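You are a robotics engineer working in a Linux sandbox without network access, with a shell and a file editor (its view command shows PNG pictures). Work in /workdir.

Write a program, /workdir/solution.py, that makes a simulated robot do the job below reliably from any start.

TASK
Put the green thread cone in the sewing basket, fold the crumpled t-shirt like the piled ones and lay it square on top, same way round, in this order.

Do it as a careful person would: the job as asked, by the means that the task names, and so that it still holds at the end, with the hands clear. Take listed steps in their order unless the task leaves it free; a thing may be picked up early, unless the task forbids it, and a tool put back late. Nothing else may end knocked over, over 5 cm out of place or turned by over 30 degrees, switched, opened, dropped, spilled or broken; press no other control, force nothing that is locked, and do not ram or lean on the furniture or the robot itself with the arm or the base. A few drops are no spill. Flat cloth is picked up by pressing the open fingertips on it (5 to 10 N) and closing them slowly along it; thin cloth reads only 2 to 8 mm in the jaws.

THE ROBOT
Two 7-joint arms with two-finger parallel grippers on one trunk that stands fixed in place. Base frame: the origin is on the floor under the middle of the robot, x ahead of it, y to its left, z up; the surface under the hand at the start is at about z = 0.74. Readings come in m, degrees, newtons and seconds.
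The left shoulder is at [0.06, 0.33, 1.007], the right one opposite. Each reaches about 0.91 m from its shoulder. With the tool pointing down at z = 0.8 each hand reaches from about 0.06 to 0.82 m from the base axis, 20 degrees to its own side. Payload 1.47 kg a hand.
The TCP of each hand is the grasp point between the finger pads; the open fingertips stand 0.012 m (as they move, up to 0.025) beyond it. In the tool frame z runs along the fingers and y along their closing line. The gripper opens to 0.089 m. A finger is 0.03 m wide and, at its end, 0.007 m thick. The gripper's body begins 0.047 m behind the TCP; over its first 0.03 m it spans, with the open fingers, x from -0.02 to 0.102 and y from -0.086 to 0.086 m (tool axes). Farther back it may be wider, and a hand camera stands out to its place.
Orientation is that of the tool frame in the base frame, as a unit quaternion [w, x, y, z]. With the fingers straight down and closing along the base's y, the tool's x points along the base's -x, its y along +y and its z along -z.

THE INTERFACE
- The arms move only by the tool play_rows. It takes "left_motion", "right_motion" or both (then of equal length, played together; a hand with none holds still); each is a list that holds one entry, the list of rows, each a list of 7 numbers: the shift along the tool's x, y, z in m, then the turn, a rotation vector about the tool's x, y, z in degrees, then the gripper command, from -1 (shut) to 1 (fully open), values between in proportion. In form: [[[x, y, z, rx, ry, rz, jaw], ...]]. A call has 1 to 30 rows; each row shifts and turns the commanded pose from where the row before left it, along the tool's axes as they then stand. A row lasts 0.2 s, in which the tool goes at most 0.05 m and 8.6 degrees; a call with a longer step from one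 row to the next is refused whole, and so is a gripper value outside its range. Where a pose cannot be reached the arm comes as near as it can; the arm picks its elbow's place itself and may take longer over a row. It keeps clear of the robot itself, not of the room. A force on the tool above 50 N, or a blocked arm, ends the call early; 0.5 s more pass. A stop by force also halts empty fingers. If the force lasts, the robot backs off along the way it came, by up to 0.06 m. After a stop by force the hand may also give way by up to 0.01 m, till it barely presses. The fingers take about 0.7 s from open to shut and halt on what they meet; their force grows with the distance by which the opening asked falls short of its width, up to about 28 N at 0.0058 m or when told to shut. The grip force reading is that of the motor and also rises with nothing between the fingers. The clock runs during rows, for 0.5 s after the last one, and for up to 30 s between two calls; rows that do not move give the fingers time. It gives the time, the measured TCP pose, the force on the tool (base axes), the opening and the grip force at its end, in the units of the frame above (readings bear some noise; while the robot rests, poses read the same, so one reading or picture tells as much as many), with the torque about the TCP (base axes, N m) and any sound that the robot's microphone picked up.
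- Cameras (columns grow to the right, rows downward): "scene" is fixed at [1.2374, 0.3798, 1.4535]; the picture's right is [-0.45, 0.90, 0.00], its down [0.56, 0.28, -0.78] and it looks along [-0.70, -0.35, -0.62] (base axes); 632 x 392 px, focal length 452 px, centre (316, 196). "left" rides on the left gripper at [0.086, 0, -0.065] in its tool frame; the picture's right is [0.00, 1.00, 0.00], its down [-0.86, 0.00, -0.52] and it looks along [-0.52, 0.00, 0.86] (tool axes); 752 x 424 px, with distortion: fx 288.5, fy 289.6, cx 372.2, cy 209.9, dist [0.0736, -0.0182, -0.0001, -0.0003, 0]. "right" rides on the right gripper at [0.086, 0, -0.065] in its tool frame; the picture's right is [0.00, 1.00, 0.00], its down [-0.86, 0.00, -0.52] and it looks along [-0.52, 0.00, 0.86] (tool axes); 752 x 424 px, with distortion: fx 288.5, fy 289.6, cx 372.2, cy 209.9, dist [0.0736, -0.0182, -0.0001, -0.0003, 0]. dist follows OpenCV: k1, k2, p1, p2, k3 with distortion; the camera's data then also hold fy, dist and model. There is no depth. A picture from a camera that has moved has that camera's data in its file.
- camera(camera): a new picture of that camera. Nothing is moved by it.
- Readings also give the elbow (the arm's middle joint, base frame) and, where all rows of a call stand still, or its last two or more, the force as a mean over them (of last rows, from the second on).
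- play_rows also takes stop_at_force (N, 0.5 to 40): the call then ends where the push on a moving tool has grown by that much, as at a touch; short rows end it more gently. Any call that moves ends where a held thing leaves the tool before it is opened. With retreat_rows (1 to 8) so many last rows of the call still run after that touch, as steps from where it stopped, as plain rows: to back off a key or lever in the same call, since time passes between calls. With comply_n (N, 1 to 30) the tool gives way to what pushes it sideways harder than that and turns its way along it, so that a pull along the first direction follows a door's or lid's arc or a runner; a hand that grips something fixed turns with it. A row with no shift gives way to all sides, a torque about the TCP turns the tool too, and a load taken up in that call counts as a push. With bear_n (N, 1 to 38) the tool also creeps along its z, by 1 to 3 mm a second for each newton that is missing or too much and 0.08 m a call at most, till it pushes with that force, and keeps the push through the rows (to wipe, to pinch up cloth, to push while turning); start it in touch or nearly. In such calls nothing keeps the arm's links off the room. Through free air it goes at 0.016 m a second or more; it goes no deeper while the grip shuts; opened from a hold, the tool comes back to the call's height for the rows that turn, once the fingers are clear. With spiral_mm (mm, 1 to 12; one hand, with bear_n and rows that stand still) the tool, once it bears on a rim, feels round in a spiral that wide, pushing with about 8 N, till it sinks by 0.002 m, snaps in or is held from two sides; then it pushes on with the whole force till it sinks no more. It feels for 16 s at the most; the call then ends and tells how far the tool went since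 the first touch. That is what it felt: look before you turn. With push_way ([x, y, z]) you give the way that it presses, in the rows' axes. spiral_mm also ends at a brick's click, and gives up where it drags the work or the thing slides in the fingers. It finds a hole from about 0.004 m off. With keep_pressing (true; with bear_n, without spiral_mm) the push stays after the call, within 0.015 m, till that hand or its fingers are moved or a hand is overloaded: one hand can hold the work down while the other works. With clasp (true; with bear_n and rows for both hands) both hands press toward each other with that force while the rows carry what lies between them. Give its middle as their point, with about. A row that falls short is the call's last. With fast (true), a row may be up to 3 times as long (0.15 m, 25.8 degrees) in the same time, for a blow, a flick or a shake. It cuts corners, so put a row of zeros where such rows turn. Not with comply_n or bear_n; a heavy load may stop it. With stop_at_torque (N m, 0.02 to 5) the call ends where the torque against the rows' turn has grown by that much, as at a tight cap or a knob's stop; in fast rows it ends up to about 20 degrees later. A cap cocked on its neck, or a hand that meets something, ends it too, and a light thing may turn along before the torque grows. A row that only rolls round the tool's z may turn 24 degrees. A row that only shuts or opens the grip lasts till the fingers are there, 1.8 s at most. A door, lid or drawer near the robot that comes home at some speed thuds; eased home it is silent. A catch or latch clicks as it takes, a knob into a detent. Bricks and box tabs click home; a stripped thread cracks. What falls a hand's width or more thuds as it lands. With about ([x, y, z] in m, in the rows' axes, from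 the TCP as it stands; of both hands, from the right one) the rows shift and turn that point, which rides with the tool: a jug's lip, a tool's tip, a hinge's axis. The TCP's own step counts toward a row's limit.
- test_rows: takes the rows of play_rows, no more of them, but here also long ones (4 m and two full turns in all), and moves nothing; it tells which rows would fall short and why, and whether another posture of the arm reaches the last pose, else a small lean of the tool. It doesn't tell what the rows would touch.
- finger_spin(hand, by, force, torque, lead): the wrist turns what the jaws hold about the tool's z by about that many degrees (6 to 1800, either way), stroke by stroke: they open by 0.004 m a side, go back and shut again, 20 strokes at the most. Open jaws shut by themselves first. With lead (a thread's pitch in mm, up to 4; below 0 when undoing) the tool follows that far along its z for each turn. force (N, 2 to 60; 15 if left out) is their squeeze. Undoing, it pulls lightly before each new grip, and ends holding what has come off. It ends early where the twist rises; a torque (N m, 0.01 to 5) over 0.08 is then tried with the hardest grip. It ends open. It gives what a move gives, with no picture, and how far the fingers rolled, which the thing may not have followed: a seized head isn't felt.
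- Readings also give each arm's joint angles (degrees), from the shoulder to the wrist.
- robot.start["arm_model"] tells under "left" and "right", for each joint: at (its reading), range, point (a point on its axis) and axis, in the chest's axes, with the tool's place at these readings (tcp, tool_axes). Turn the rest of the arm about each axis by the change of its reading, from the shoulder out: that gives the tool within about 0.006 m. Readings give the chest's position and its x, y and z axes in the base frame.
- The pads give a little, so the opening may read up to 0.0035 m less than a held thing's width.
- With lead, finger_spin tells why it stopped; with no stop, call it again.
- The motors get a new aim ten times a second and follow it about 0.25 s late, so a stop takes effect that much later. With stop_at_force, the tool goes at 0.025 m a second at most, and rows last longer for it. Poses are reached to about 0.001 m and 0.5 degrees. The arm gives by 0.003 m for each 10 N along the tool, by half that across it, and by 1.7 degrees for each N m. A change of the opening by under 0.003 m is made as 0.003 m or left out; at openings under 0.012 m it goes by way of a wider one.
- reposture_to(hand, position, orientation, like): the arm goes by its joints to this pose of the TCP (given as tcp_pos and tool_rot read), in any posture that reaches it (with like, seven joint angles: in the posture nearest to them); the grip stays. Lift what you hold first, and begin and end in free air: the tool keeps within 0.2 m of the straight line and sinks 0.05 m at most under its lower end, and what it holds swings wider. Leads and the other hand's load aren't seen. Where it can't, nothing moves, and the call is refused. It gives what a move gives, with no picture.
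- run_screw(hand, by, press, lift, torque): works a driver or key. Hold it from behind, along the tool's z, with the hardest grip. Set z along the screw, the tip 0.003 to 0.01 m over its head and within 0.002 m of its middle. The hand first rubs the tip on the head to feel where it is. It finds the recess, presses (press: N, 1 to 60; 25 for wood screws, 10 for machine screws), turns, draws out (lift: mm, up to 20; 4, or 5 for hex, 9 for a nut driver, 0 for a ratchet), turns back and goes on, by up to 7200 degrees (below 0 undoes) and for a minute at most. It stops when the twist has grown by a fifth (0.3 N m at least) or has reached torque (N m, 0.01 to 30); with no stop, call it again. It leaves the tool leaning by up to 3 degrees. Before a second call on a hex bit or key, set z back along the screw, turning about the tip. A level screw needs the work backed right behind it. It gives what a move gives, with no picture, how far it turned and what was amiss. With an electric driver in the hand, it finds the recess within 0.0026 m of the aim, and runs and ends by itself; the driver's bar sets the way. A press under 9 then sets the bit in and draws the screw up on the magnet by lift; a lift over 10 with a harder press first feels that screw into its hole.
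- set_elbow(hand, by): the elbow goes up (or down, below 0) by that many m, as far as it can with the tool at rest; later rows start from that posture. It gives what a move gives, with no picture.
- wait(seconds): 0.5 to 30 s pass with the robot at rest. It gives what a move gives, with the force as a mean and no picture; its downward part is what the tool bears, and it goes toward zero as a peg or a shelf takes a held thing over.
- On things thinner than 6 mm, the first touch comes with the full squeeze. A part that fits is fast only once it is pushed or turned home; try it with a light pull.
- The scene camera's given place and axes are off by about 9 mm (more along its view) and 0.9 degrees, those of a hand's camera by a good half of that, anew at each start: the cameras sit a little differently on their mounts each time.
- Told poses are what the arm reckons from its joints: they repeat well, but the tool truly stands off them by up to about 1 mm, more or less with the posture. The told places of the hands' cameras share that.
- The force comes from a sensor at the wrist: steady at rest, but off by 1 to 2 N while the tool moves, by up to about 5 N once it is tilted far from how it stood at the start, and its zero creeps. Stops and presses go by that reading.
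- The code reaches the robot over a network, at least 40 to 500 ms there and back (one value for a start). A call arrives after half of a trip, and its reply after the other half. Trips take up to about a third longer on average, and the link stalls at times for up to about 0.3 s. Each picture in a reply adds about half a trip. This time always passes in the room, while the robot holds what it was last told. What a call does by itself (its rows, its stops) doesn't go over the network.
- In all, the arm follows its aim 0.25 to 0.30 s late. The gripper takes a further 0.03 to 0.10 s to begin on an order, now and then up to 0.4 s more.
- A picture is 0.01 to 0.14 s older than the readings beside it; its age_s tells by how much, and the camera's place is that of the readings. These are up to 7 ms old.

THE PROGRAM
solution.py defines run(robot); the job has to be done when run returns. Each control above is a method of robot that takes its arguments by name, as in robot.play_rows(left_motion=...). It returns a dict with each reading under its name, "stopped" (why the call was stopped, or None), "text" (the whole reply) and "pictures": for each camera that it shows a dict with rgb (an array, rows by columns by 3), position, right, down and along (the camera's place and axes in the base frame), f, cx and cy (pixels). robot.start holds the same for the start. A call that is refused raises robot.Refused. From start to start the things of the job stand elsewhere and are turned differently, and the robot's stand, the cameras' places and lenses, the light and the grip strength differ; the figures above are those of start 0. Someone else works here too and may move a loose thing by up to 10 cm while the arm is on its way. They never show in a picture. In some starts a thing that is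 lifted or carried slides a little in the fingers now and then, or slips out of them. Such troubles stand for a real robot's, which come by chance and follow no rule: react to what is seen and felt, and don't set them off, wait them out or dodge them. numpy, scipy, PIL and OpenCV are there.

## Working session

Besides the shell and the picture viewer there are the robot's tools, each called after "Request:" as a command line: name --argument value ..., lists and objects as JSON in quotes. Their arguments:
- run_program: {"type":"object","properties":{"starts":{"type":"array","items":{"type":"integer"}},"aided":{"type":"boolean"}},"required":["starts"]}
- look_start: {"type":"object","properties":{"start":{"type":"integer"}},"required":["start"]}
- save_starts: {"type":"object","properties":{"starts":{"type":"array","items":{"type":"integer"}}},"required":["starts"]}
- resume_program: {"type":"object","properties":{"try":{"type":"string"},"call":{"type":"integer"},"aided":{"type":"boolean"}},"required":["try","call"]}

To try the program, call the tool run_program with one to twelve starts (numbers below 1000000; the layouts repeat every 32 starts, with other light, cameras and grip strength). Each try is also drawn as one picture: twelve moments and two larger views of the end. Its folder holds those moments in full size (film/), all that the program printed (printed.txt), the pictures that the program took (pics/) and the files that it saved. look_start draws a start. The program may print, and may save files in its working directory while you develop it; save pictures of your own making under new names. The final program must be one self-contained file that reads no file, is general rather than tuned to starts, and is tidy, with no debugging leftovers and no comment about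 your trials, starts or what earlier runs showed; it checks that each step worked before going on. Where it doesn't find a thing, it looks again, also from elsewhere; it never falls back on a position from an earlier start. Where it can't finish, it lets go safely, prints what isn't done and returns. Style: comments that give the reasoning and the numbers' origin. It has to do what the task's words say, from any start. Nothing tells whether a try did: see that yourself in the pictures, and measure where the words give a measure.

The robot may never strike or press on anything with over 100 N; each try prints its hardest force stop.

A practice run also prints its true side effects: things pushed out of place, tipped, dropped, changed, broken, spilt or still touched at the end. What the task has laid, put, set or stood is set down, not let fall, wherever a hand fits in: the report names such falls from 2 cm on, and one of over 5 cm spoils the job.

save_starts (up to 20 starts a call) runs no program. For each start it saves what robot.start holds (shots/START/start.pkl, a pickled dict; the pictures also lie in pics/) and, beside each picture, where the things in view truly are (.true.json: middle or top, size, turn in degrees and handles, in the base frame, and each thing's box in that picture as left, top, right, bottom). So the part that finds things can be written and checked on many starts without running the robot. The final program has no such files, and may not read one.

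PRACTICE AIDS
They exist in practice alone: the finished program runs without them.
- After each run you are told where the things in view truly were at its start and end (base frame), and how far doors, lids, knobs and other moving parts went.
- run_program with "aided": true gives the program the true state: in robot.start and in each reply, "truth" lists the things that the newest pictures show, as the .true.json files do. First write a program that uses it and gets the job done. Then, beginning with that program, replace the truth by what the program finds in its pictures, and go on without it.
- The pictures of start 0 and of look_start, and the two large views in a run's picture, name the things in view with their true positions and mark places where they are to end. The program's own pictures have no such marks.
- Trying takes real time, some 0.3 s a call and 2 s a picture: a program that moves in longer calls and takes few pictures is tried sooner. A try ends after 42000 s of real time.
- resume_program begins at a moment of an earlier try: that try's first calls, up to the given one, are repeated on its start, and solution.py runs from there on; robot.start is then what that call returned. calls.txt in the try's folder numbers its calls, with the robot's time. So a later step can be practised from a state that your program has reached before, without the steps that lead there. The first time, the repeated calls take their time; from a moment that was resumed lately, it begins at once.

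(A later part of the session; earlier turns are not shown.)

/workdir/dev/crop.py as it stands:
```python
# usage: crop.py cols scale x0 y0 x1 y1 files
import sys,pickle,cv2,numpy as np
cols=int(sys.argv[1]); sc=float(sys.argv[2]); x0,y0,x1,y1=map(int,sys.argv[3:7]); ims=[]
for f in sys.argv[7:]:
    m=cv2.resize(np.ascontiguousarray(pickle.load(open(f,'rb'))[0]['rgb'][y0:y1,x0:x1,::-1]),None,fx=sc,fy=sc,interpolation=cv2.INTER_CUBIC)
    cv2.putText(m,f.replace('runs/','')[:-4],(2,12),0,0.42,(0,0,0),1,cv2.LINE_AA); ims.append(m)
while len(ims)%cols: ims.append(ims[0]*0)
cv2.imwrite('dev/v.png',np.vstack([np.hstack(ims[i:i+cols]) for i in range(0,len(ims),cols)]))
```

View /workdir/dev/v.png

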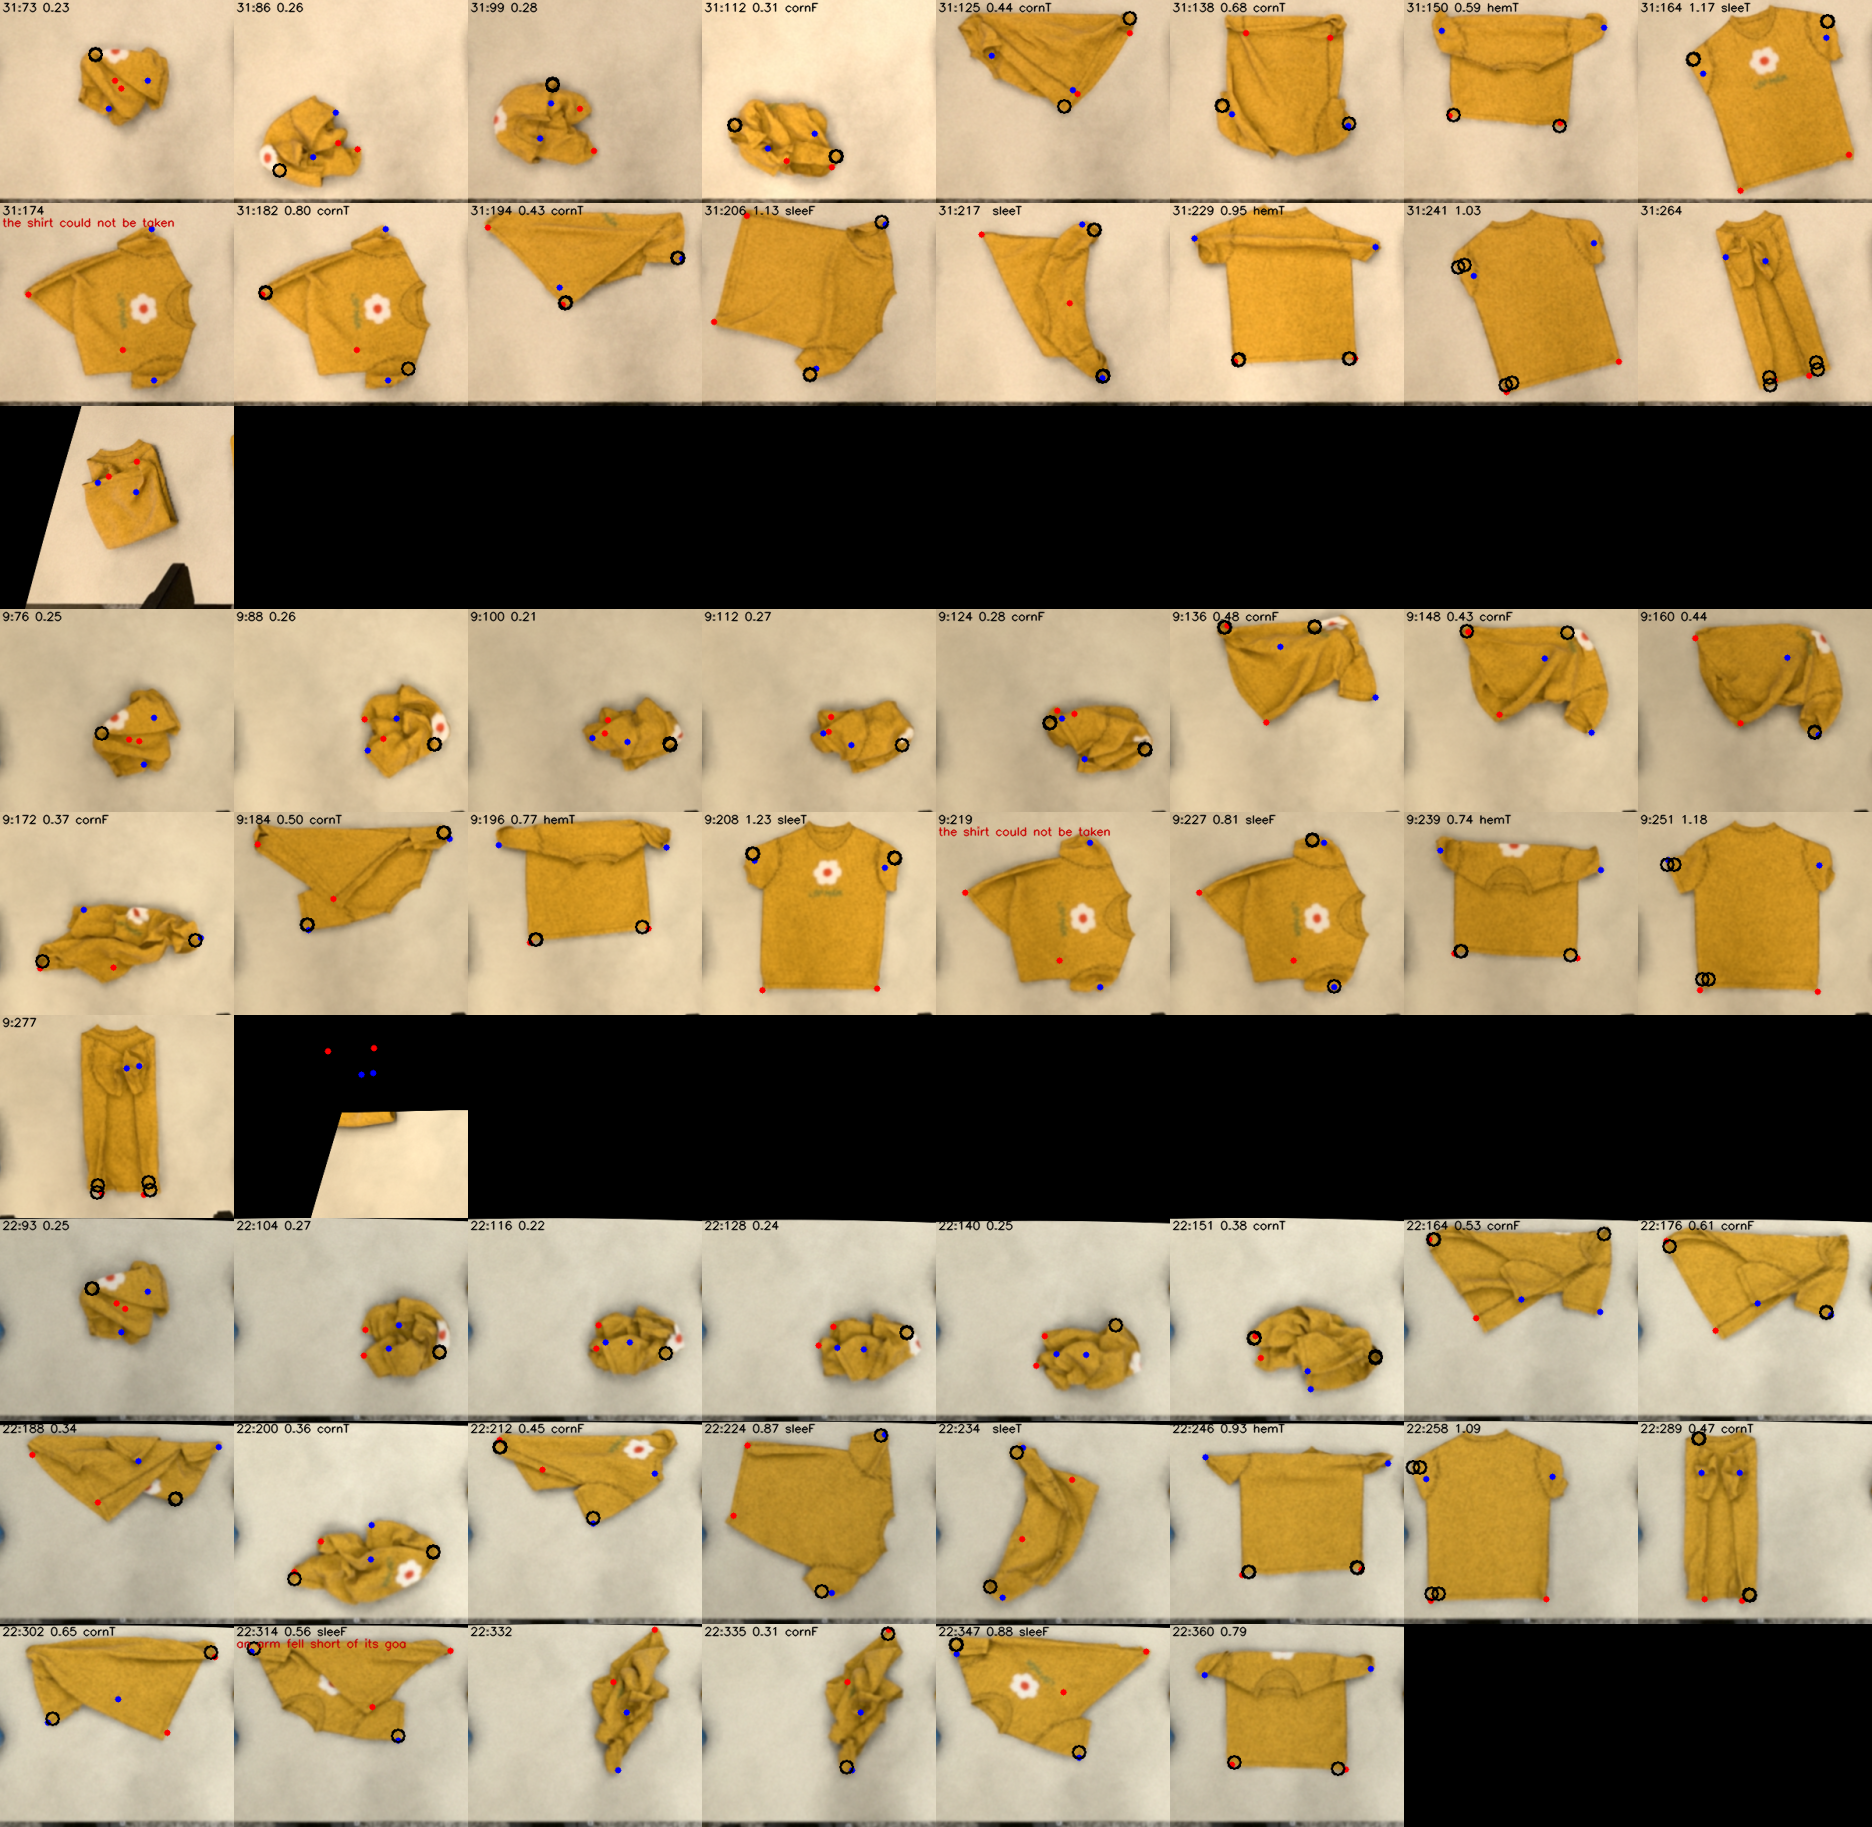

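```bash
cd /workdir && for n in 3 16 1 13 31 9 28 24; do echo "== $n $(grep -a -o "'pile_level': [0-9.]*" runs/026_start$n/log.txt) $(grep -a '^start' runs/026_start$n/log.txt)"; grep -a " lay:" runs/026_start$n/log.txt | awk -F'[: ]' '$4>1600' | head -4 | cut -c1-250; done; diff dev/src_024/h_stack.py src/h_stack.py | grep '^<' | head -120
```

```text
== 3 'pile_level': 0.7746 start 3 {'SHORT': 0.064, 'BITE': 0.098, 'LOW': 0.005}
198 play lay:1748 t=381.6 r=125 l[ 0.46  -0.215  0.982] F[ 0.1 -0.4 -0.4] w0.0095 j[ 46  40  12  60  -6  75 -21] r[ 0.495 -0.37   0.982] F[-0.1 -0.4  0.4] w0.0073 j[  3  -5 -11 119   5  68  68]
199 play lay:1754 t=385.8 r=118 l[ 0.631 -0.169  0.829] F[ 0.  -0.4  0.3] w0.0095 j[ 29  59  15  57   6  50 -45] r[ 0.671 -0.33   0.825] F[ 0.1 -0.1  2.9] w0.0073 j[ 3 52 -7 62  8 83 73]
200 play lay:1758 t=390.3 r=100 l[ 0.726 -0.147  0.824] F[-0.1  0.   0. ] w0.0352 j[ 36  63   1  58  -7  26 -36] r[ 0.768 -0.308  0.814] F[ 0.  -1.   0.6] w0.0345 j[ 2 54 -5 64 14 57 70]
== 16 'pile_level': 0.7795 start 16 {'SHORT': 0.064, 'BITE': 0.098, 'LOW': 0.005}
226 play lay:1748 t=393.8 r=146 l[ 0.18  -0.319  0.988] F[ 0.  -0.5 -0.7] w0.0076 j[ 66  36  21  67 -12  73  -7] r[ 0.171 -0.471  0.99 ] F[-0.2 -0.1 -0.7] w0.0067 j[ -4 -73 -31 154 -24  98  76]
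227 play lay:1754 t=398.7 r=130 l[ 0.362 -0.323  0.829] F[ 0.  -0.5 -0.4] w0.0076 j[ 48  59  24  56  -4  62 -30] r[ 0.354 -0.479  0.83 ] F[ 0.2 -0.4  0.7] w0.0067 j[ 31  -2 -58 142  -3  56  69]
228 play lay:1758 t=402.3 r=71 l[ 0.462 -0.327  0.821] F[ 0.1 -0.4 -0.4] w0.0351 j[ 54  61  12  54 -18  49 -25] r[ 0.455 -0.484  0.821] F[-0.5 -0.6 -0.4] w0.0343 j[ 42   8 -66 141  29  34  46]
== 1 'pile_level': 0.7714 start 1 {'SHORT': 0.064, 'BITE': 0.098, 'LOW': 0.013}
231 play lay:1748 t=419.6 r=144 l[ 0.293 -0.405  0.979] F[ 0.1  0.2 -1.7] w0.0103 j[ 67  48  11  54 -10  55   8] r[ 0.349 -0.551  0.976] F[-0.4  1.1 -0.2] w0.0099 j[  0 -20 -35 131  -9  71  39]
232 play lay:1754 t=423.7 r=102 l[ 0.457 -0.342  0.825] F[ 0.5  0.4 -0.5] w0.0103 j[ 45  62  20  56   1  44 -18] r[ 0.515 -0.488  0.822] F[0.1 1.8 2.3] w0.0099 j[  6  27 -26 108   7  64  46]
233 play lay:1758 t=428.1 r=76 l[ 0.548 -0.307  0.826] F[-0.4  1.6 -0.5] w0.0347 j[ 52  61   2  57 -14  34  -6] r[ 0.608 -0.453  0.821] F[ 0.4  0.1 -0.1] w0.0352 j[  1  27 -19 108  25  46  36]
== 13 'pile_level': 0.7719 start 13 {'SHORT': 0.064, 'BITE': 0.098, 'LOW': 0.013}
306 play lay:1748 t=641.6 r=143 l[ 0.41  -0.197  0.971] F[ 0.4 -1.6 -0.4] w0.0099 j[ 42  30  18  79  -6  68 -33] r[ 0.404 -0.352  0.972] F[-0.1  0.4 -0.3] w0.0081 j[  7 -25 -13 140   1  65  87]
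307 play lay:1754 t=646.9 r=143 l[ 0.578 -0.198  0.823] F[ 0.6 -1.7  0.7] w0.0099 j[ 31  59  20  57  -2  55 -51] r[ 0.576 -0.359  0.822] F[0.1 0.3 1.4] w0.0081 j[  5  31 -12  98  12  68  80]
308 play lay:1758 t=651.1 r=65 l[ 0.676 -0.201  0.827] F[-0.7 -1.8  0.4] w0.0351 j[ 36  62   9  58 -13  29 -45] r[ 0.676 -0.363  0.821] F[ 0.  -0.1  0.3] w0.0351 j[  4  33 -10  99  18  42  75]
== 31 'pile_level': 0.7792 start 31 {'SHORT': 0.064, 'BITE': 0.098, 'LOW': 0.013}
299 play lay:1748 t=603.0 r=109 l[ 0.478 -0.203  0.986] F[-0.8 -0.7 -0.2] w0.0084 j[ 40  42  20  57 -10  78 -30] r[ 0.487 -0.355  0.986] F[ 0.4  1.  -0.1] w0.0100 j[  5  -8 -10 122   5  67  79]
300 play lay:1754 t=607.4 r=117 l[ 0.648 -0.184  0.833] F[-0.3 -2.2 -0.3] w0.0084 j[ 25  62  24  56  -5  44 -50] r[ 0.667 -0.343  0.83 ] F[0.8 1.3 1.5] w0.0096 j[ 2 49 -8 66 10 81 79]
301 play lay:1758 t=611.4 r=75 l[ 0.745 -0.177  0.839] F[-0.6 -2.5 -0.1] w0.0352 j[ 32  67   6  56 -19   9 -37] r[ 0.766 -0.338  0.83 ] F[0.4 0.2 0.1] w0.0352 j[ 2 51 -7 66 14 56 77]
== 9 'pile_level': 0.7684 start 9 {'SHORT': 0.052, 'BITE': 0.086, 'LOW': 0.008}
322 play lay:1748 t=727.7 r=132 l[ 0.185 -0.285  0.978] F[ 0.3 -0.9  0.7] w0.0080 j[ 61  28  24  81 -13  67  15] r[ 0.234 -0.438  0.978] F[-0.7  0.9 -0.2] w0.0088 j[ -5 -58 -22 154 -14  85  56] 
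323 play lay:1754 t=732.1 r=103 l[ 0.356 -0.231  0.82 ] F[ 0.4 -0.1  3.8] w0.0080 j[ 40  42  22  88   2  51 -15] r[ 0.407 -0.38   0.82 ] F[0.5 0.2 3.5] w0.0088 j[ 10   4 -17 138   0  55  64]
324 play lay:1758 t=735.8 r=76 l[ 0.438 -0.204  0.818] F[-2.3 -0.8  7. ] w0.0352 j[ 49  40   9  88 -16  45  -5] r[ 0.49  -0.352  0.817] F[-2.9 -1.4  6.7] w0.0352 j[ 10   5 -16 140  20  32  49]
== 28 'pile_level': 0.7739 start 28 {'SHORT': 0.052, 'BITE': 0.086, 'LOW': 0.008}
288 play lay:1748 t=491.1 r=146 l[ 0.315 -0.417  0.99 ] F[ 1.  -1.1 -1.3] w0.0086 j[68 47  6 57 -8 47 16] r[ 0.401 -0.563  0.985] F[-0.6  2.4  0. ] w0.0090 j[ -4  -8 -30 120  -1  72  26]
289 play lay:1754 t=495.2 r=112 l[ 0.473 -0.326  0.828] F[ 0.4 -0.5 -0.1] w0.0082 j[ 46  61  16  55   4  46 -10] r[ 0.56  -0.468  0.824] F[0.5 1.6 1.6] w0.0090 j[  7  32 -23  99   6  66  41]
290 play lay:1758 t=498.6 r=67 l[ 0.547 -0.282  0.823] F[ 0.3  0.2 -1.4] w0.0343 j[ 53  60  -1  56 -10  43   0] r[ 0.636 -0.422  0.818] F[ 0.3  0.5 -0.2] w0.0351 j[  1  32 -15 101  24  49  31]
== 24 'pile_level': 0.7737 start 24 {'SHORT': 0.052, 'BITE': 0.086, 'LOW': 0.008}
215 play lay:1748 t=390.7 r=110 l[ 0.533 -0.179  0.986] F[ 1.  -0.7 -0.1] w0.0080 j[ 35  42  20  57 -10  73 -33] r[ 0.551 -0.339  0.983] F[ 0.6 -0.2 -0.6] w0.0088 j[  9   4 -13 109   7  68  78]
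216 play lay:1754 t=394.9 r=103 l[ 0.703 -0.152  0.828] F[ 0.5 -2.2  0.8] w0.0076 j[ 21  64  25  57  -6  34 -53] r[ 0.729 -0.321  0.826] F[1.  0.5 3.7] w0.0088 j[  5  55 -10  57  13  74  78]
217 play lay:1758 t=399.1 r=99 l[ 0.782 -0.142  0.825] F[-0.1 -1.6  1.8] w0.0352 j[ 36  98 -22  28   8 -27 -36] r[ 0.814 -0.312  0.821] F[ 1.  -0.5  0.5] w0.0348 j[ 4 58 -8 58 18 50 75] 
387 play lay:1748 t=759.7 r=53 l[ 0.523 -0.176  0.986] F[ 0.5 -1.   0.9] w0.0080 j[ 43  40   6  58   0  74 -38] r[ 0.537 -0.329  0.986] F[ 0.3  0.1 -0.6] w0.0084 j[ 13   2 -16 112   7  68  80]
< BITE, SLANT, FROM_END, LAYERS, THICK, ONWARD = 0.028, 25.0, 0.048, 0.005, 0.003, 0.0
<         """By how much the arms would have to stretch to a pile's far corners, with their fingers leaning inward."""
<         return sum(4.0 * max(0.0, span(h, pose(frame.place((0.065, SIDE[h] * 0.065)), self.bench.pile_top, 180.0,
<                                                -SIDE[h] * 45 * frame.left)) - limit)
<                    for h, limit in (("left", 0.62), ("right", 0.67)))
<         x = max(bench.edge + 0.14, 0.52)
<             # The shirt is 0.19 m wide, and the hands need 0.06 m on either side of it.
<         # Both wrists have as much turn left as can be if it faces a point just ahead of the shoulders.
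<         goal = Frame(spot, heading(spot - (0.14, 0.0)))
<     def held(self, frame, along, height, half, roll, lean):
<         """Poses for both hands on the shirt's corners, either side of a frame that points away from the robot.
<         The fingers lean toward each other. Rolling from 0 to 180 degrees about them turns the shirt over."""
<         return {h: within_reach(h, pose(frame.place((along, SIDE[h] * half)), height,
<                                         frame.angle + 180.0 - SIDE[h] * (180.0 - roll), -SIDE[h] * lean * frame.left))
<                 for h in HANDS}
<         """Pinch both corners of the open end through all layers. Returns whether that worked.
<         The inner finger pins them, and the hand tips so that the outer one stays on the table as it sweeps in."""
<         bench, arms, paths = self.bench, self.arms, {}
<         for hand in HANDS:
<             yaw = wrap(packet.frame.angle + 180.0) + 180.0 - SIDE[hand] * (180.0 - SLANT)
<             inward = -SIDE[hand] * direction(yaw + 90.0)
<             pinned = packet.frame.place((packet.length - FROM_END, -SIDE[hand] * (packet.width / 2 - BITE)))
<             paths[hand] = []
<             for gap in (0.05, 0.042, 0.034, 0.026, 0.018, 0.012):
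<                 lean = np.arcsin(LAYERS / (gap + 0.007))
<                 s = pose(pinned - inward * gap / 2 * np.cos(lean), bench.table + LAYERS - gap / 2 * np.sin(lean),
<                          yaw, np.degrees(lean) * inward, gap)
<                 paths[hand].append(within_reach(hand, s))
<         bench.go(**{h: changed(path[0], z=path[0][Z] + 0.045) for h, path in paths.items()})
<         bench.press(**{h: path[0] for h, path in paths.items()})
<         arms.move(step=0.003, **{h: path[1:] + [changed(path[-1], gap=0.0)] * 2 for h, path in paths.items()})
<         drop, top = packet.length - FROM_END, bench.pile_top
<         crease, high = -packet.length / 2 + ONWARD, top + drop + 0.025
<         bench.through(self.held(here, 0.01, bench.table + 0.06, half, 42, 15),
<                       self.held(here, 0.05, bench.table + 0.14, half, 65, 35),
<                       self.held(here, 0.1, high, half, 90, 55),
<                       self.held(pile.frame, crease - 0.025, high, half, 105, 55), step=0.03)
<         if not all(arms.holds(hand) for hand in HANDS):
<         arc = [self.held(pile.frame, crease + drop * np.sin(np.radians(swing)),
<                          top + 0.016 + 0.84 * drop * np.cos(np.radians(swing)), half,
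<                          105 + swing * (75 - SLANT) / 90, 55 - swing / 9) for swing in (0, 25, 50, 70, 90)]
<         bench.through(*arc, step=0.02)
<         bench.release(*HANDS, gap=0.02)
<         self.see_pile()
<             self.home = bench.pile.frame
<                 return self.put_back()
<         ConeJob(bench).run()
<         Stacker(bench).run(Folder(bench, Spreader(bench).run()).run())
<         print("Not done:", trouble)
```

```bash
cd /workdir && python3 dev/crop.py 4 0.9 120 90 640 424 runs/026_start{13,31,1,16,9,28}/*after_take.pkl
```

```text
(no output)
```

View /workdir/dev/v.png

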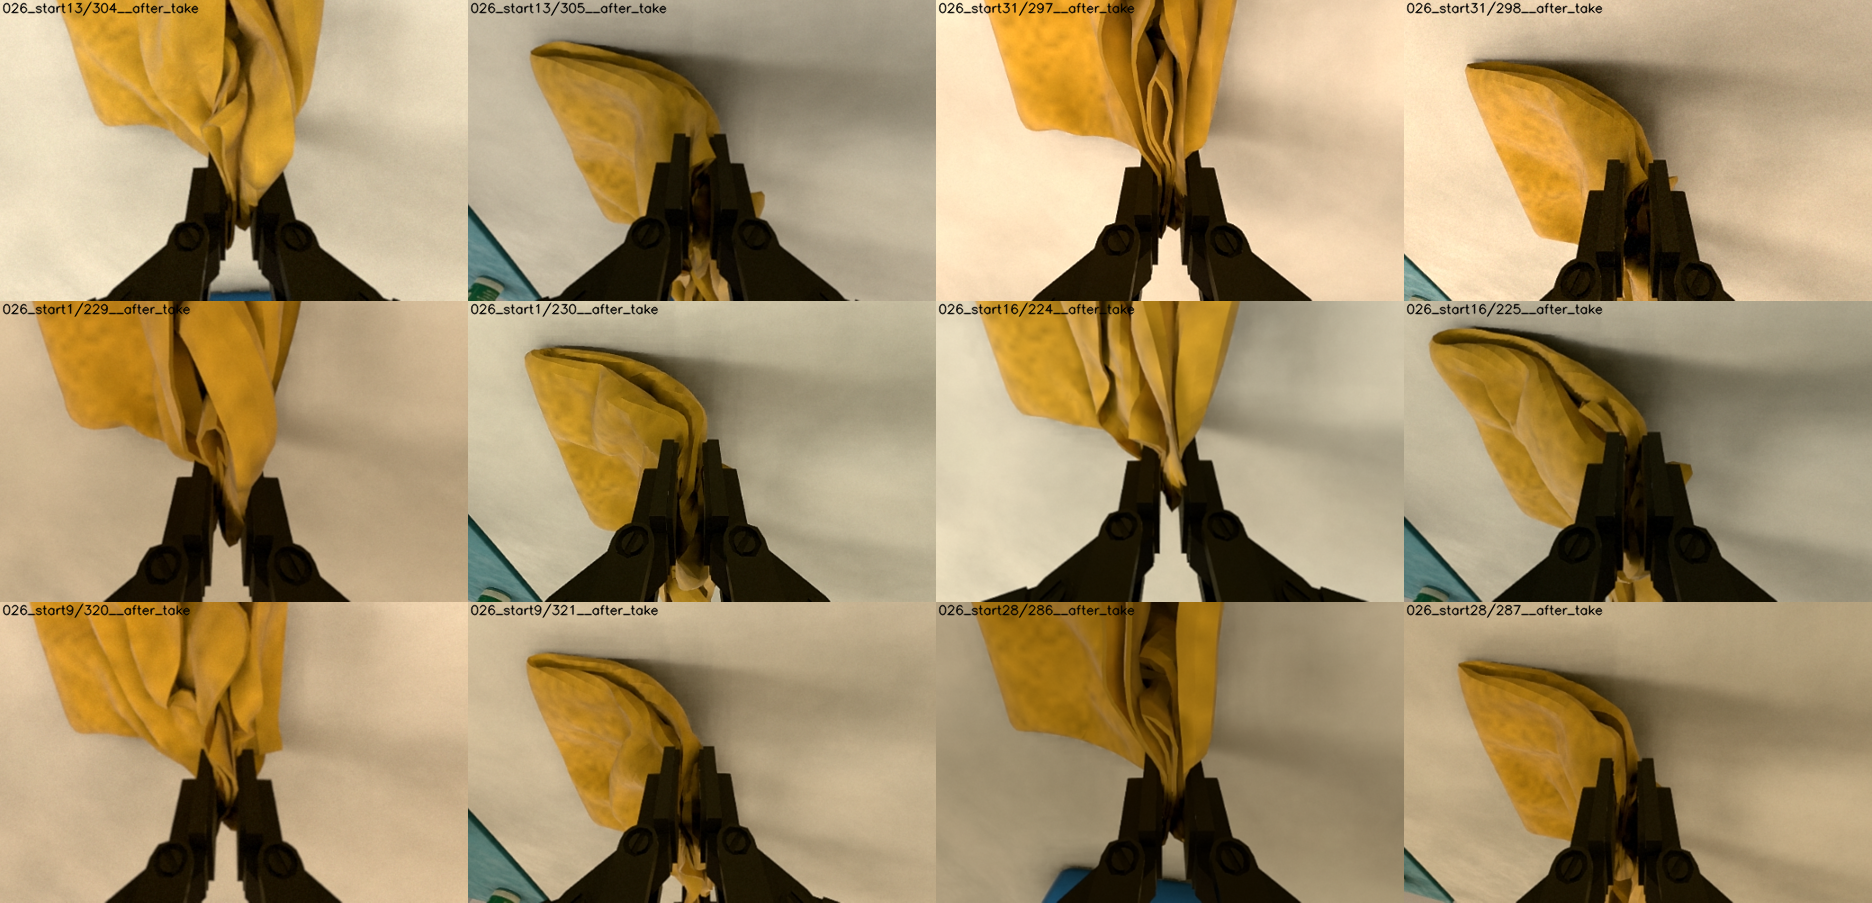

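```bash
cd /workdir && L=""; for n in 26 0 13 28 1 3; do L="$L $(ls runs/026_start$n/*look_at_packet.pkl | head -2 | tr '\n' ' ')"; done; C=shirt Z=0.752 H=85 W=78 python3 dev/mp.py 6 2 $L; for n in 26 0 13; do grep -a " spin:" runs/026_start$n/log.txt | head -4 | cut -c1-200; done
```

```text
274 play spin:1699 t=553.0 r=16 r[0.568 0.206 0.791] F[0.8 0.2 1.2] w0.0888 j[45 60  2 57 -2 53 98]
275 play spin:1700 t=555.0 r=33 r[0.568 0.206 0.773] F[1.2 0.2 2.8] w0.0892 j[45 62  2 57 -2 52 98] 
276 play spin:1703 t=562.7 r=147 r[0.578 0.105 0.772] F[0.6 0.3 1.8] w0.0888 j[ 21  58  31  68 -30  60 -71]
277 play spin:1703 t=564.1 r=22 r[0.579 0.096 0.771] F[0.3 0.1 2. ] w0.0888 j[ 19  58  34  69 -33  61 -88]
180 play spin:1699 t=322.9 r=6 r[ 0.608 -0.045  0.79 ] F[-0.3 -0.2  0.3] w0.0888 j[ 32  40  -5  89   4  51 100]
181 play spin:1700 t=325.2 r=34 r[ 0.608 -0.044  0.761] F[-0.6 -0.5  2.8] w0.0892 j[ 32  43  -5  90   5  47 100] 
182 play spin:1703 t=331.9 r=133 r[0.583 0.032 0.76 ] F[-0.3 -0.1  3.4] w0.0888 j[ 14  51  28  82 -27  54 -51]
183 play spin:1703 t=333.6 r=30 r[0.579 0.045 0.761] F[-0.7 -0.4  3.4] w0.0888 j[ 13  53  33  81 -32  56 -77]
279 play spin:1699 t=577.3 r=10 r[ 0.64  -0.008  0.792] F[0.  0.2 0.2] w0.0889 j[ 19  51  16  73 -14  59 101]
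280 play spin:1700 t=579.9 r=29 r[ 0.641 -0.007  0.761] F[-0.3 -0.4  3. ] w0.0889 j[ 18  54  16  73 -16  56 102] 
281 play spin:1703 t=586.8 r=147 r[0.582 0.    0.761] F[0.3 0.3 2.8] w0.0889 j[ -2  55  47  88 -45  57 -54]
282 play spin:1703 t=588.0 r=31 r[0.578 0.001 0.761] F[0.  0.3 3.2] w0.0889 j[ -3  56  48  88 -47  58 -64]
```

View /workdir/dev/v.png

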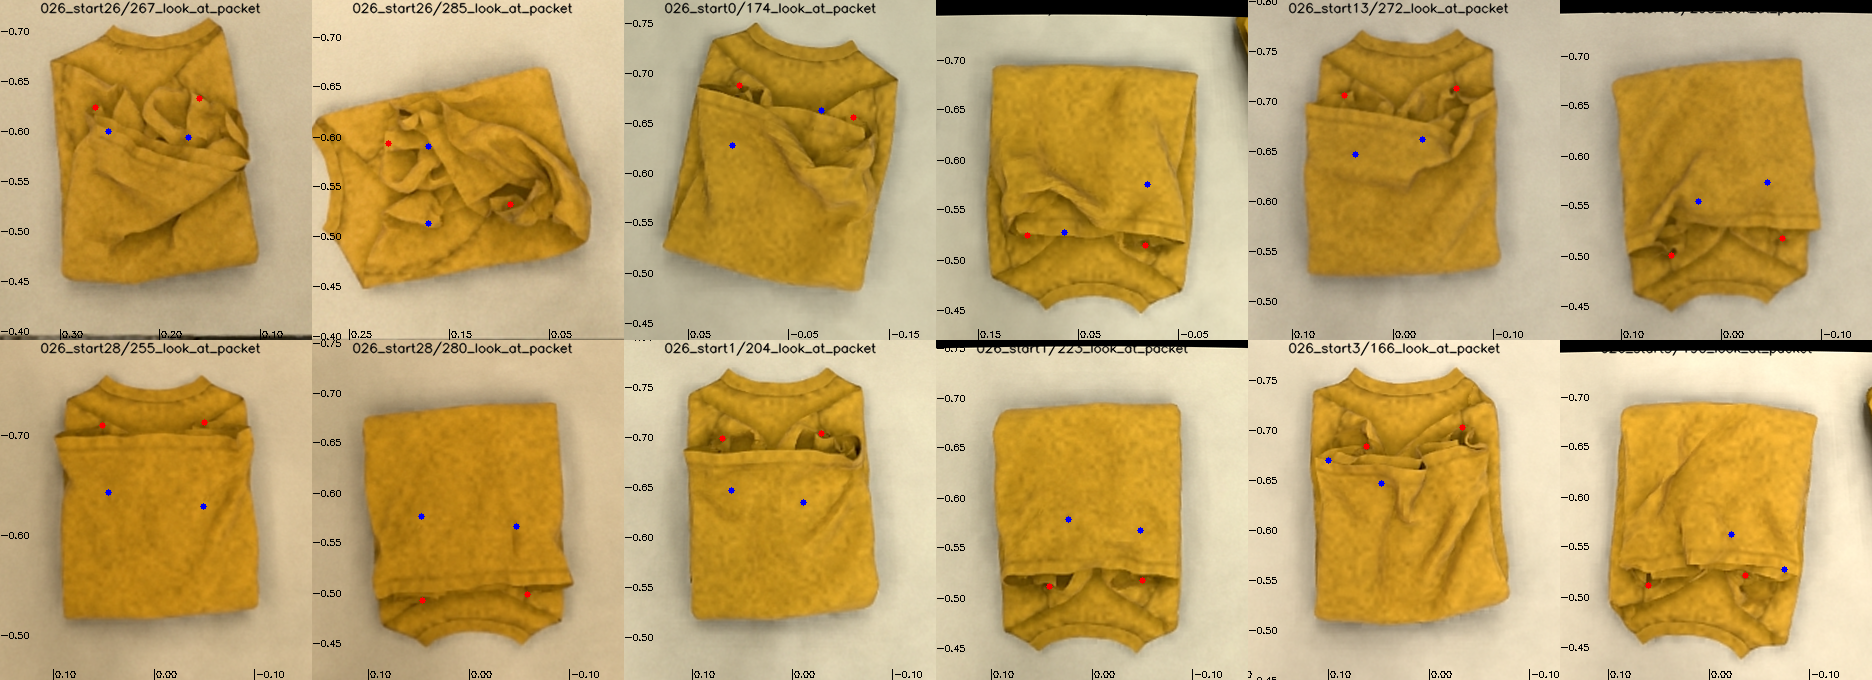

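```bash
cd /workdir && for n in 26 0 13 3 28 1 31 16 9 24; do echo "== $n"; awk '/BAND/ && !s {s=1; print; next} s==1 && /PAIR|pinch:906|fold:1470|fold:1473|release/ {print} s==1 && /BAND/ {exit}' runs/026_start$n/log.txt | cut -c1-215 | sed 's/F\[[^]]*\]//g; s/  */ /g'; done; L=""; for n in 26 0 13 3 28 1; do L="$L $(grep -a -B1 -m1 BAND runs/026_start$n/log.txt | head -1 | awk -v n=$n '{printf "runs/026_start%s/%03d_look.pkl", n, $1}')"; done;  C=shirt Z=0.748 H=125 W=70 python3 dev/mp.py 6 2 $L
```

```text
== 26
 BAND [0.407 0.204] 2.5 length 0.407 width 0.186 bulge 0.012
 PAIR [126, 90] (40, [([0.0, -10.0, 272.0], [-25.0, -11.0, 272.0]), ([0.0, -0.0, 107.0], [-2.0, 18.0, 107.0])])
260 play pinch:906 t=522.7 r=26 l[0.428 0.27 0.769] w0.0036 j[-42 8 47 150 9 23 89] r[0.433 0.14 0.77 ] w0.0036 j[ 64 40 -14 96 13 46 116]
261 play fold:1470 t=529.8 r=87 l[0.607 0.279 0.789] w0.0032 j[-23 54 36 76 -15 82 105] r[0.605 0.138 0.789] w0.0032 j[ 41 60 -10 57 29 61 96]
262 play fold:1473 t=531.9 r=32 l[0.626 0.28 0.789] w0.0204 j[-20 57 34 68 -15 86 104] r[0.623 0.139 0.789] w0.0200 j[ 41 60 -10 58 30 56 93]
263 play release:923 t=534.2 r=21 l[0.646 0.289 0.895] w0.0304 j[-20 52 37 59 -14 95 104] r[0.626 0.122 0.896] w0.0300 j[ 40 52 -11 56 27 66 96]
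== 0
 BAND [0.386 0. ] -11.5 length 0.430 width 0.200 bulge 0.002
 PAIR [116, 90] (35, [([0.0, 0.0, 259.0], [-3.0, -6.0, 259.0]), ([0.0, -0.0, 94.0], [-17.0, 8.0, 94.0])])
168 play pinch:906 t=297.4 r=32 l[0.423 0.068 0.769] w0.0044 j[ 10 18 25 133 -15 31 125] r[ 0.393 -0.076 0.769] w0.0032 j[ 34 12 4 140 -2 28 124]
169 play fold:1470 t=303.8 r=108 l[0.666 0.022 0.79 ] w0.0036 j[ 14 60 21 56 -12 70 109] r[ 0.642 -0.128 0.788] w0.0032 j[16 58 -2 57 13 84 98]
170 play fold:1473 t=305.7 r=28 l[0.684 0.018 0.79 ] w0.0196 j[ 14 62 21 54 -13 67 108] r[ 0.66 -0.132 0.788] w0.0200 j[15 58 -2 57 13 80 96]
171 play release:923 t=307.8 r=23 l[0.685 0.024 0.899] w0.0296 j[ 11 50 24 58 -12 70 109] r[ 0.672 -0.14 0.896] w0.0300 j[14 48 -3 58 14 84 96]
== 13
 BAND [ 0.344 -0.014] 0.7 length 0.427 width 0.186 bulge 0.008
 PAIR [104, 104] (31, [([-0.0, 0.0, 271.0], [-3.0, -10.0, 271.0]), ([-0.0, 10.0, 91.0], [-7.0, 17.0, 91.0])])
265 play pinch:906 t=546.7 r=25 l[0.365 0.052 0.769] w0.0036 j[ -3 16 43 140 -22 29 149] r[ 0.367 -0.076 0.77 ] w0.0039 j[ 37 8 2 148 23 19 106]
266 play fold:1470 t=552.7 r=74 l[0.684 0.062 0.789] w0.0036 j[ 2 63 35 58 -22 69 121] r[ 0.687 -0.076 0.791] w0.0039 j[19 60 -5 56 24 72 97]
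267 play fold:1473 t=554.9 r=26 l[0.703 0.063 0.79 ] w0.0195 j[ 2 63 35 58 -22 65 120] r[ 0.704 -0.076 0.791] w0.0200 j[18 60 -5 56 24 68 95]
268 play release:923 t=558.0 r=21 l[0.703 0.071 0.898] w0.0296 j[ -1 54 38 57 -21 73 120] r[ 0.709 -0.092 0.898] w0.0299 j[17 49 -6 58 24 73 96]
== 3
 BAND [0.334 0.006] 3.2 length 0.432 width 0.185 bulge 0.004
 PAIR [96, 106] (31, [([1.0, -10.0, 273.0], [-11.0, -16.0, 273.0]), ([0.0, -0.0, 93.0], [-3.0, 9.0, 93.0])])
158 play pinch:906 t=293.3 r=28 l[0.352 0.072 0.769] w0.0040 j[ -6 9 44 152 6 16 125] r[ 0.36 -0.057 0.77 ] w0.0040 j[ 18 11 23 143 -10 27 136]
159 play fold:1470 t=299.1 r=89 l[0.672 0.092 0.79 ] w0.0035 j[ -1 64 33 55 -10 76 114] r[ 0.677 -0.045 0.79 ] w0.0040 j[ 14 59 15 57 -4 68 110]
160 play fold:1473 t=301.1 r=30 l[0.69 0.093 0.79 ] w0.0195 j[ -1 65 32 54 -10 73 113] r[ 0.695 -0.044 0.79 ] w0.0200 j[ 13 59 15 59 -4 63 110]
161 play release:923 t=303.4 r=25 l[0.699 0.108 0.897] w0.0295 j[ -4 55 34 54 -8 78 112] r[ 0.697 -0.052 0.899] w0.0300 j[ 12 51 18 55 -5 73 111]
== 28
 BAND [ 0.336 -0.006] 1.2 length 0.438 width 0.192 bulge 0.005
 PAIR [100, 104] (31, [([-0.0, 0.0, 271.0], [-5.0, -9.0, 271.0]), ([-0.0, 10.0, 91.0], [-5.0, 18.0, 91.0])])
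248 play pinch:906 t=411.1 r=27 l[0.358 0.063 0.769] w0.0035 j[ -2 13 41 143 -18 28 146] r[ 0.36 -0.072 0.77 ] w0.0031 j[ 31 7 9 149 22 19 108]
249 play fold:1470 t=417.3 r=100 l[0.686 0.074 0.79 ] w0.0035 j[ 4 63 32 55 -20 72 119] r[ 0.688 -0.07 0.79 ] w0.0031 j[17 58 -1 59 20 68 97]
250 play fold:1473 t=419.1 r=26 l[0.704 0.076 0.791] w0.0195 j[ 3 64 32 54 -20 69 118] r[ 0.707 -0.069 0.791] w0.0199 j[17 58 0 59 21 64 96]
251 play release:923 t=421.1 r=25 l[0.706 0.083 0.899] w0.0296 j[ 0 53 36 58 -19 73 119] r[ 0.71 -0.086 0.896] w0.0300 j[15 50 -1 57 20 73 97]
== 1
 BAND [0.342 0.007] 1.8 length 0.431 width 0.182 bulge 0.004
 PAIR [102, 106] (31, [([0.0, -10.0, 272.0], [-8.0, -17.0, 272.0]), ([0.0, -0.0, 92.0], [-3.0, 9.0, 92.0])])
197 play pinch:906 t=346.4 r=26 l[0.362 0.07 0.77 ] w0.0039 j[ -4 10 41 150 5 16 124] r[ 0.368 -0.056 0.77 ] w0.0037 j[ 39 11 2 141 0 27 130]
198 play fold:1470 t=352.1 r=97 l[0.678 0.083 0.79 ] w0.0039 j[ -1 62 31 60 -9 70 112] r[ 0.68 -0.05 0.79] w0.0037 j[ 22 58 -1 57 11 69 105]
199 play fold:1473 t=354.4 r=31 l[0.696 0.085 0.79 ] w0.0200 j[ -1 62 31 60 -9 66 111] r[ 0.699 -0.05 0.79 ] w0.0196 j[ 21 59 -1 57 11 64 104]
200 play release:923 t=357.1 r=20 l[0.702 0.1 0.897] w0.0299 j[ -2 54 32 56 -6 75 111] r[ 0.701 -0.059 0.898] w0.0297 j[ 20 50 -1 55 11 73 105]
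== 31
 BAND [0.351 0.024] 16.7 length 0.436 width 0.181 bulge 0.005
 PAIR [70, 114] (51, [([1.0, -20.0, 272.0], [-23.0, -27.0, 272.0]), ([0.0, -0.0, 107.0], [-2.0, 7.0, 107.0])])
268 play pinch:906 t=539.1 r=32 l[0.355 0.088 0.772] w0.0040 j[-10 6 49 154 49 14 82] r[ 0.392 -0.031 0.768] w0.0032 j[ 39 16 3 134 -2 29 117]
269 play fold:1470 t=545.7 r=103 l[0.604 0.163 0.79 ] w0.0032 j[-14 51 29 80 8 72 97] r[0.634 0.038 0.79 ] w0.0032 j[ 30 57 1 60 6 66 101]
270 play fold:1473 t=547.7 r=28 l[0.623 0.169 0.79 ] w0.0204 j[-13 55 28 73 7 76 97] r[0.651 0.043 0.79 ] w0.0204 j[ 29 58 2 59 6 62 100]
271 play release:923 t=550.0 r=23 l[0.642 0.191 0.891] w0.0304 j[-12 52 28 60 9 91 100] r[0.653 0.037 0.899] w0.0304 j[ 29 49 1 58 7 70 101]
== 16
 BAND [ 0.338 -0.006] 3.2 length 0.438 width 0.185 bulge 0.007
 PAIR [98, 104] (31, [([1.0, -10.0, 273.0], [-10.0, -17.0, 273.0]), ([0.0, -0.0, 93.0], [-3.0, 8.0, 93.0])])
191 play pinch:906 t=318.1 r=27 l[0.357 0.058 0.771] w0.0019 j[ -2 10 41 149 3 16 129] r[ 0.364 -0.07 0.769] w0.0043 j[ 20 10 20 144 -8 27 133]
192 play fold:1470 t=323.9 r=84 l[0.677 0.08 0.789] w0.0019 j[ 0 64 32 56 -9 73 114] r[ 0.682 -0.057 0.789] w0.0035 j[ 14 59 12 58 -2 68 109]
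193 play fold:1473 t=325.7 r=24 l[0.696 0.082 0.789] w0.0200 j[ 0 64 32 55 -9 70 113] r[ 0.7 -0.056 0.789] w0.0200 j[ 14 60 12 57 -2 64 108]
194 play release:923 t=327.7 r=18 l[0.702 0.097 0.896] w0.0300 j[ -3 54 32 57 -6 74 112] r[ 0.702 -0.064 0.898] w0.0297 j[ 14 51 12 54 -1 73 108]
== 9
 BAND [ 0.346 -0.007] 2.2 length 0.430 width 0.188 bulge 0.003
 PAIR [100, 106] (31, [([0.0, -10.0, 272.0], [-8.0, -18.0, 272.0]), ([0.0, -0.0, 92.0], [-3.0, 8.0, 92.0])])
281 play pinch:906 t=622.8 r=35 l[0.366 0.059 0.769] w0.0036 j[ -3 12 40 148 1 17 128] r[ 0.372 -0.072 0.77 ] w0.0040 j[-92 -15 134 142 23 29 110]
282 play fold:1470 t=629.3 r=104 l[0.682 0.076 0.79 ] w0.0036 j[ 0 64 33 56 -11 71 114] r[ 0.686 -0.065 0.789] w0.0036 j[-141 -65 141 55 45 77 91]
283 play fold:1473 t=631.4 r=29 l[0.7 0.077 0.789] w0.0196 j[ -1 64 33 56 -11 68 112] r[ 0.704 -0.064 0.79 ] w0.0196 j[-142 -65 141 55 47 73 90]
284 play release:923 t=633.9 r=23 l[0.706 0.092 0.897] w0.0296 j[ -4 54 34 58 -8 72 112] r[ 0.705 -0.072 0.899] w0.0296 j[-142 -57 139 52 43 81 92]
== 24
 BAND [ 0.426 -0.003] -7.2 length 0.432 width 0.193 bulge 0.004
 PAIR [110, 92] (41, [([0.0, 0.0, 263.0], [-3.0, -7.0, 263.0]), ([-1.0, 10.0, 98.0], [-13.0, 18.0, 98.0])])
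176 play pinch:906 t=308.2 r=29 l[0.457 0.063 0.77 ] w0.0044 j[ 13 22 20 126 -14 33 126] r[ 0.44 -0.074 0.77 ] w0.0028 j[ 29 16 3 134 19 26 97]
177 play fold:1470 t=314.9 r=109 l[0.672 0.039 0.807] w0.0036 j[ 14 59 18 55 -8 72 110] r[ 0.658 -0.103 0.808] w0.0028 j[14 56 -1 58 20 80 90]
178 play fold:1470 t=315.9 r=18 l[0.677 0.038 0.79 ] w0.0036 j[ 14 61 18 54 -9 70 109] r[ 0.663 -0.104 0.789] w0.0028 j[14 58 0 58 21 78 89]
179 play fold:1473 t=317.7 r=32 l[0.695 0.037 0.79 ] w0.0196 j[ 14 61 18 54 -9 66 109] r[ 0.681 -0.108 0.79 ] w0.0200 j[13 58 0 58 22 74 87]
180 play release:923 t=319.9 r=25 l[0.696 0.044 0.9 ] w0.0296 j[ 11 50 21 58 -9 70 109] r[ 0.691 -0.124 0.897] w0.0300 j[11 49 -1 57 21 80 88]Traceback (most recent call last):
  File "/workdir/dev/mp.py", line 7, in <module>
    p=pickle.load(open(f,'rb')); st=p[3]
                  ~~~~^^^^^^^^
FileNotFoundError: [Errno 2] No such file or directory: 'runs/026_start26/256_look.pkl'
```

View /workdir/dev/v.png

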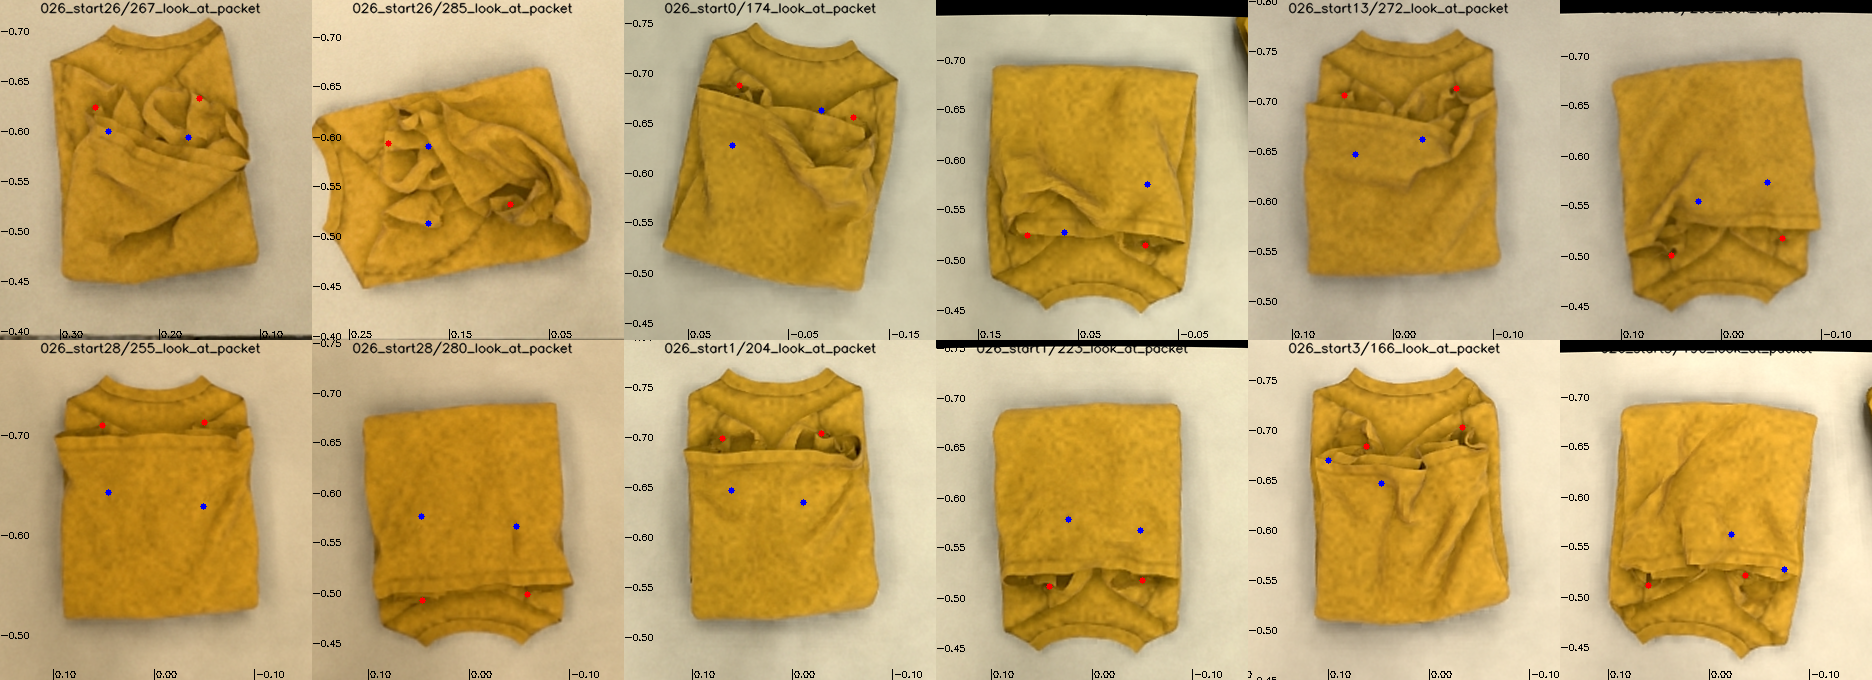

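```bash
cd /workdir && L=""; M=""; for n in 26 0 13 3 28 1; do c=$(grep -a -B1 -m1 BAND runs/026_start$n/log.txt | head -1 | awk '{printf "%03d", $1}'); L="$L $(ls runs/026_start$n/${c}_*.pkl)"; c=$(grep -a -B2 -m1 EDGE runs/026_start$n/log.txt | head -1 | awk '{printf "%03d", $1}'); M="$M $(ls runs/026_start$n/${c}_*.pkl)"; done;  C=shirt Z=0.748 H=120 W=78 python3 dev/mp.py 6 2 $M $L
```

```text
(no output)
```

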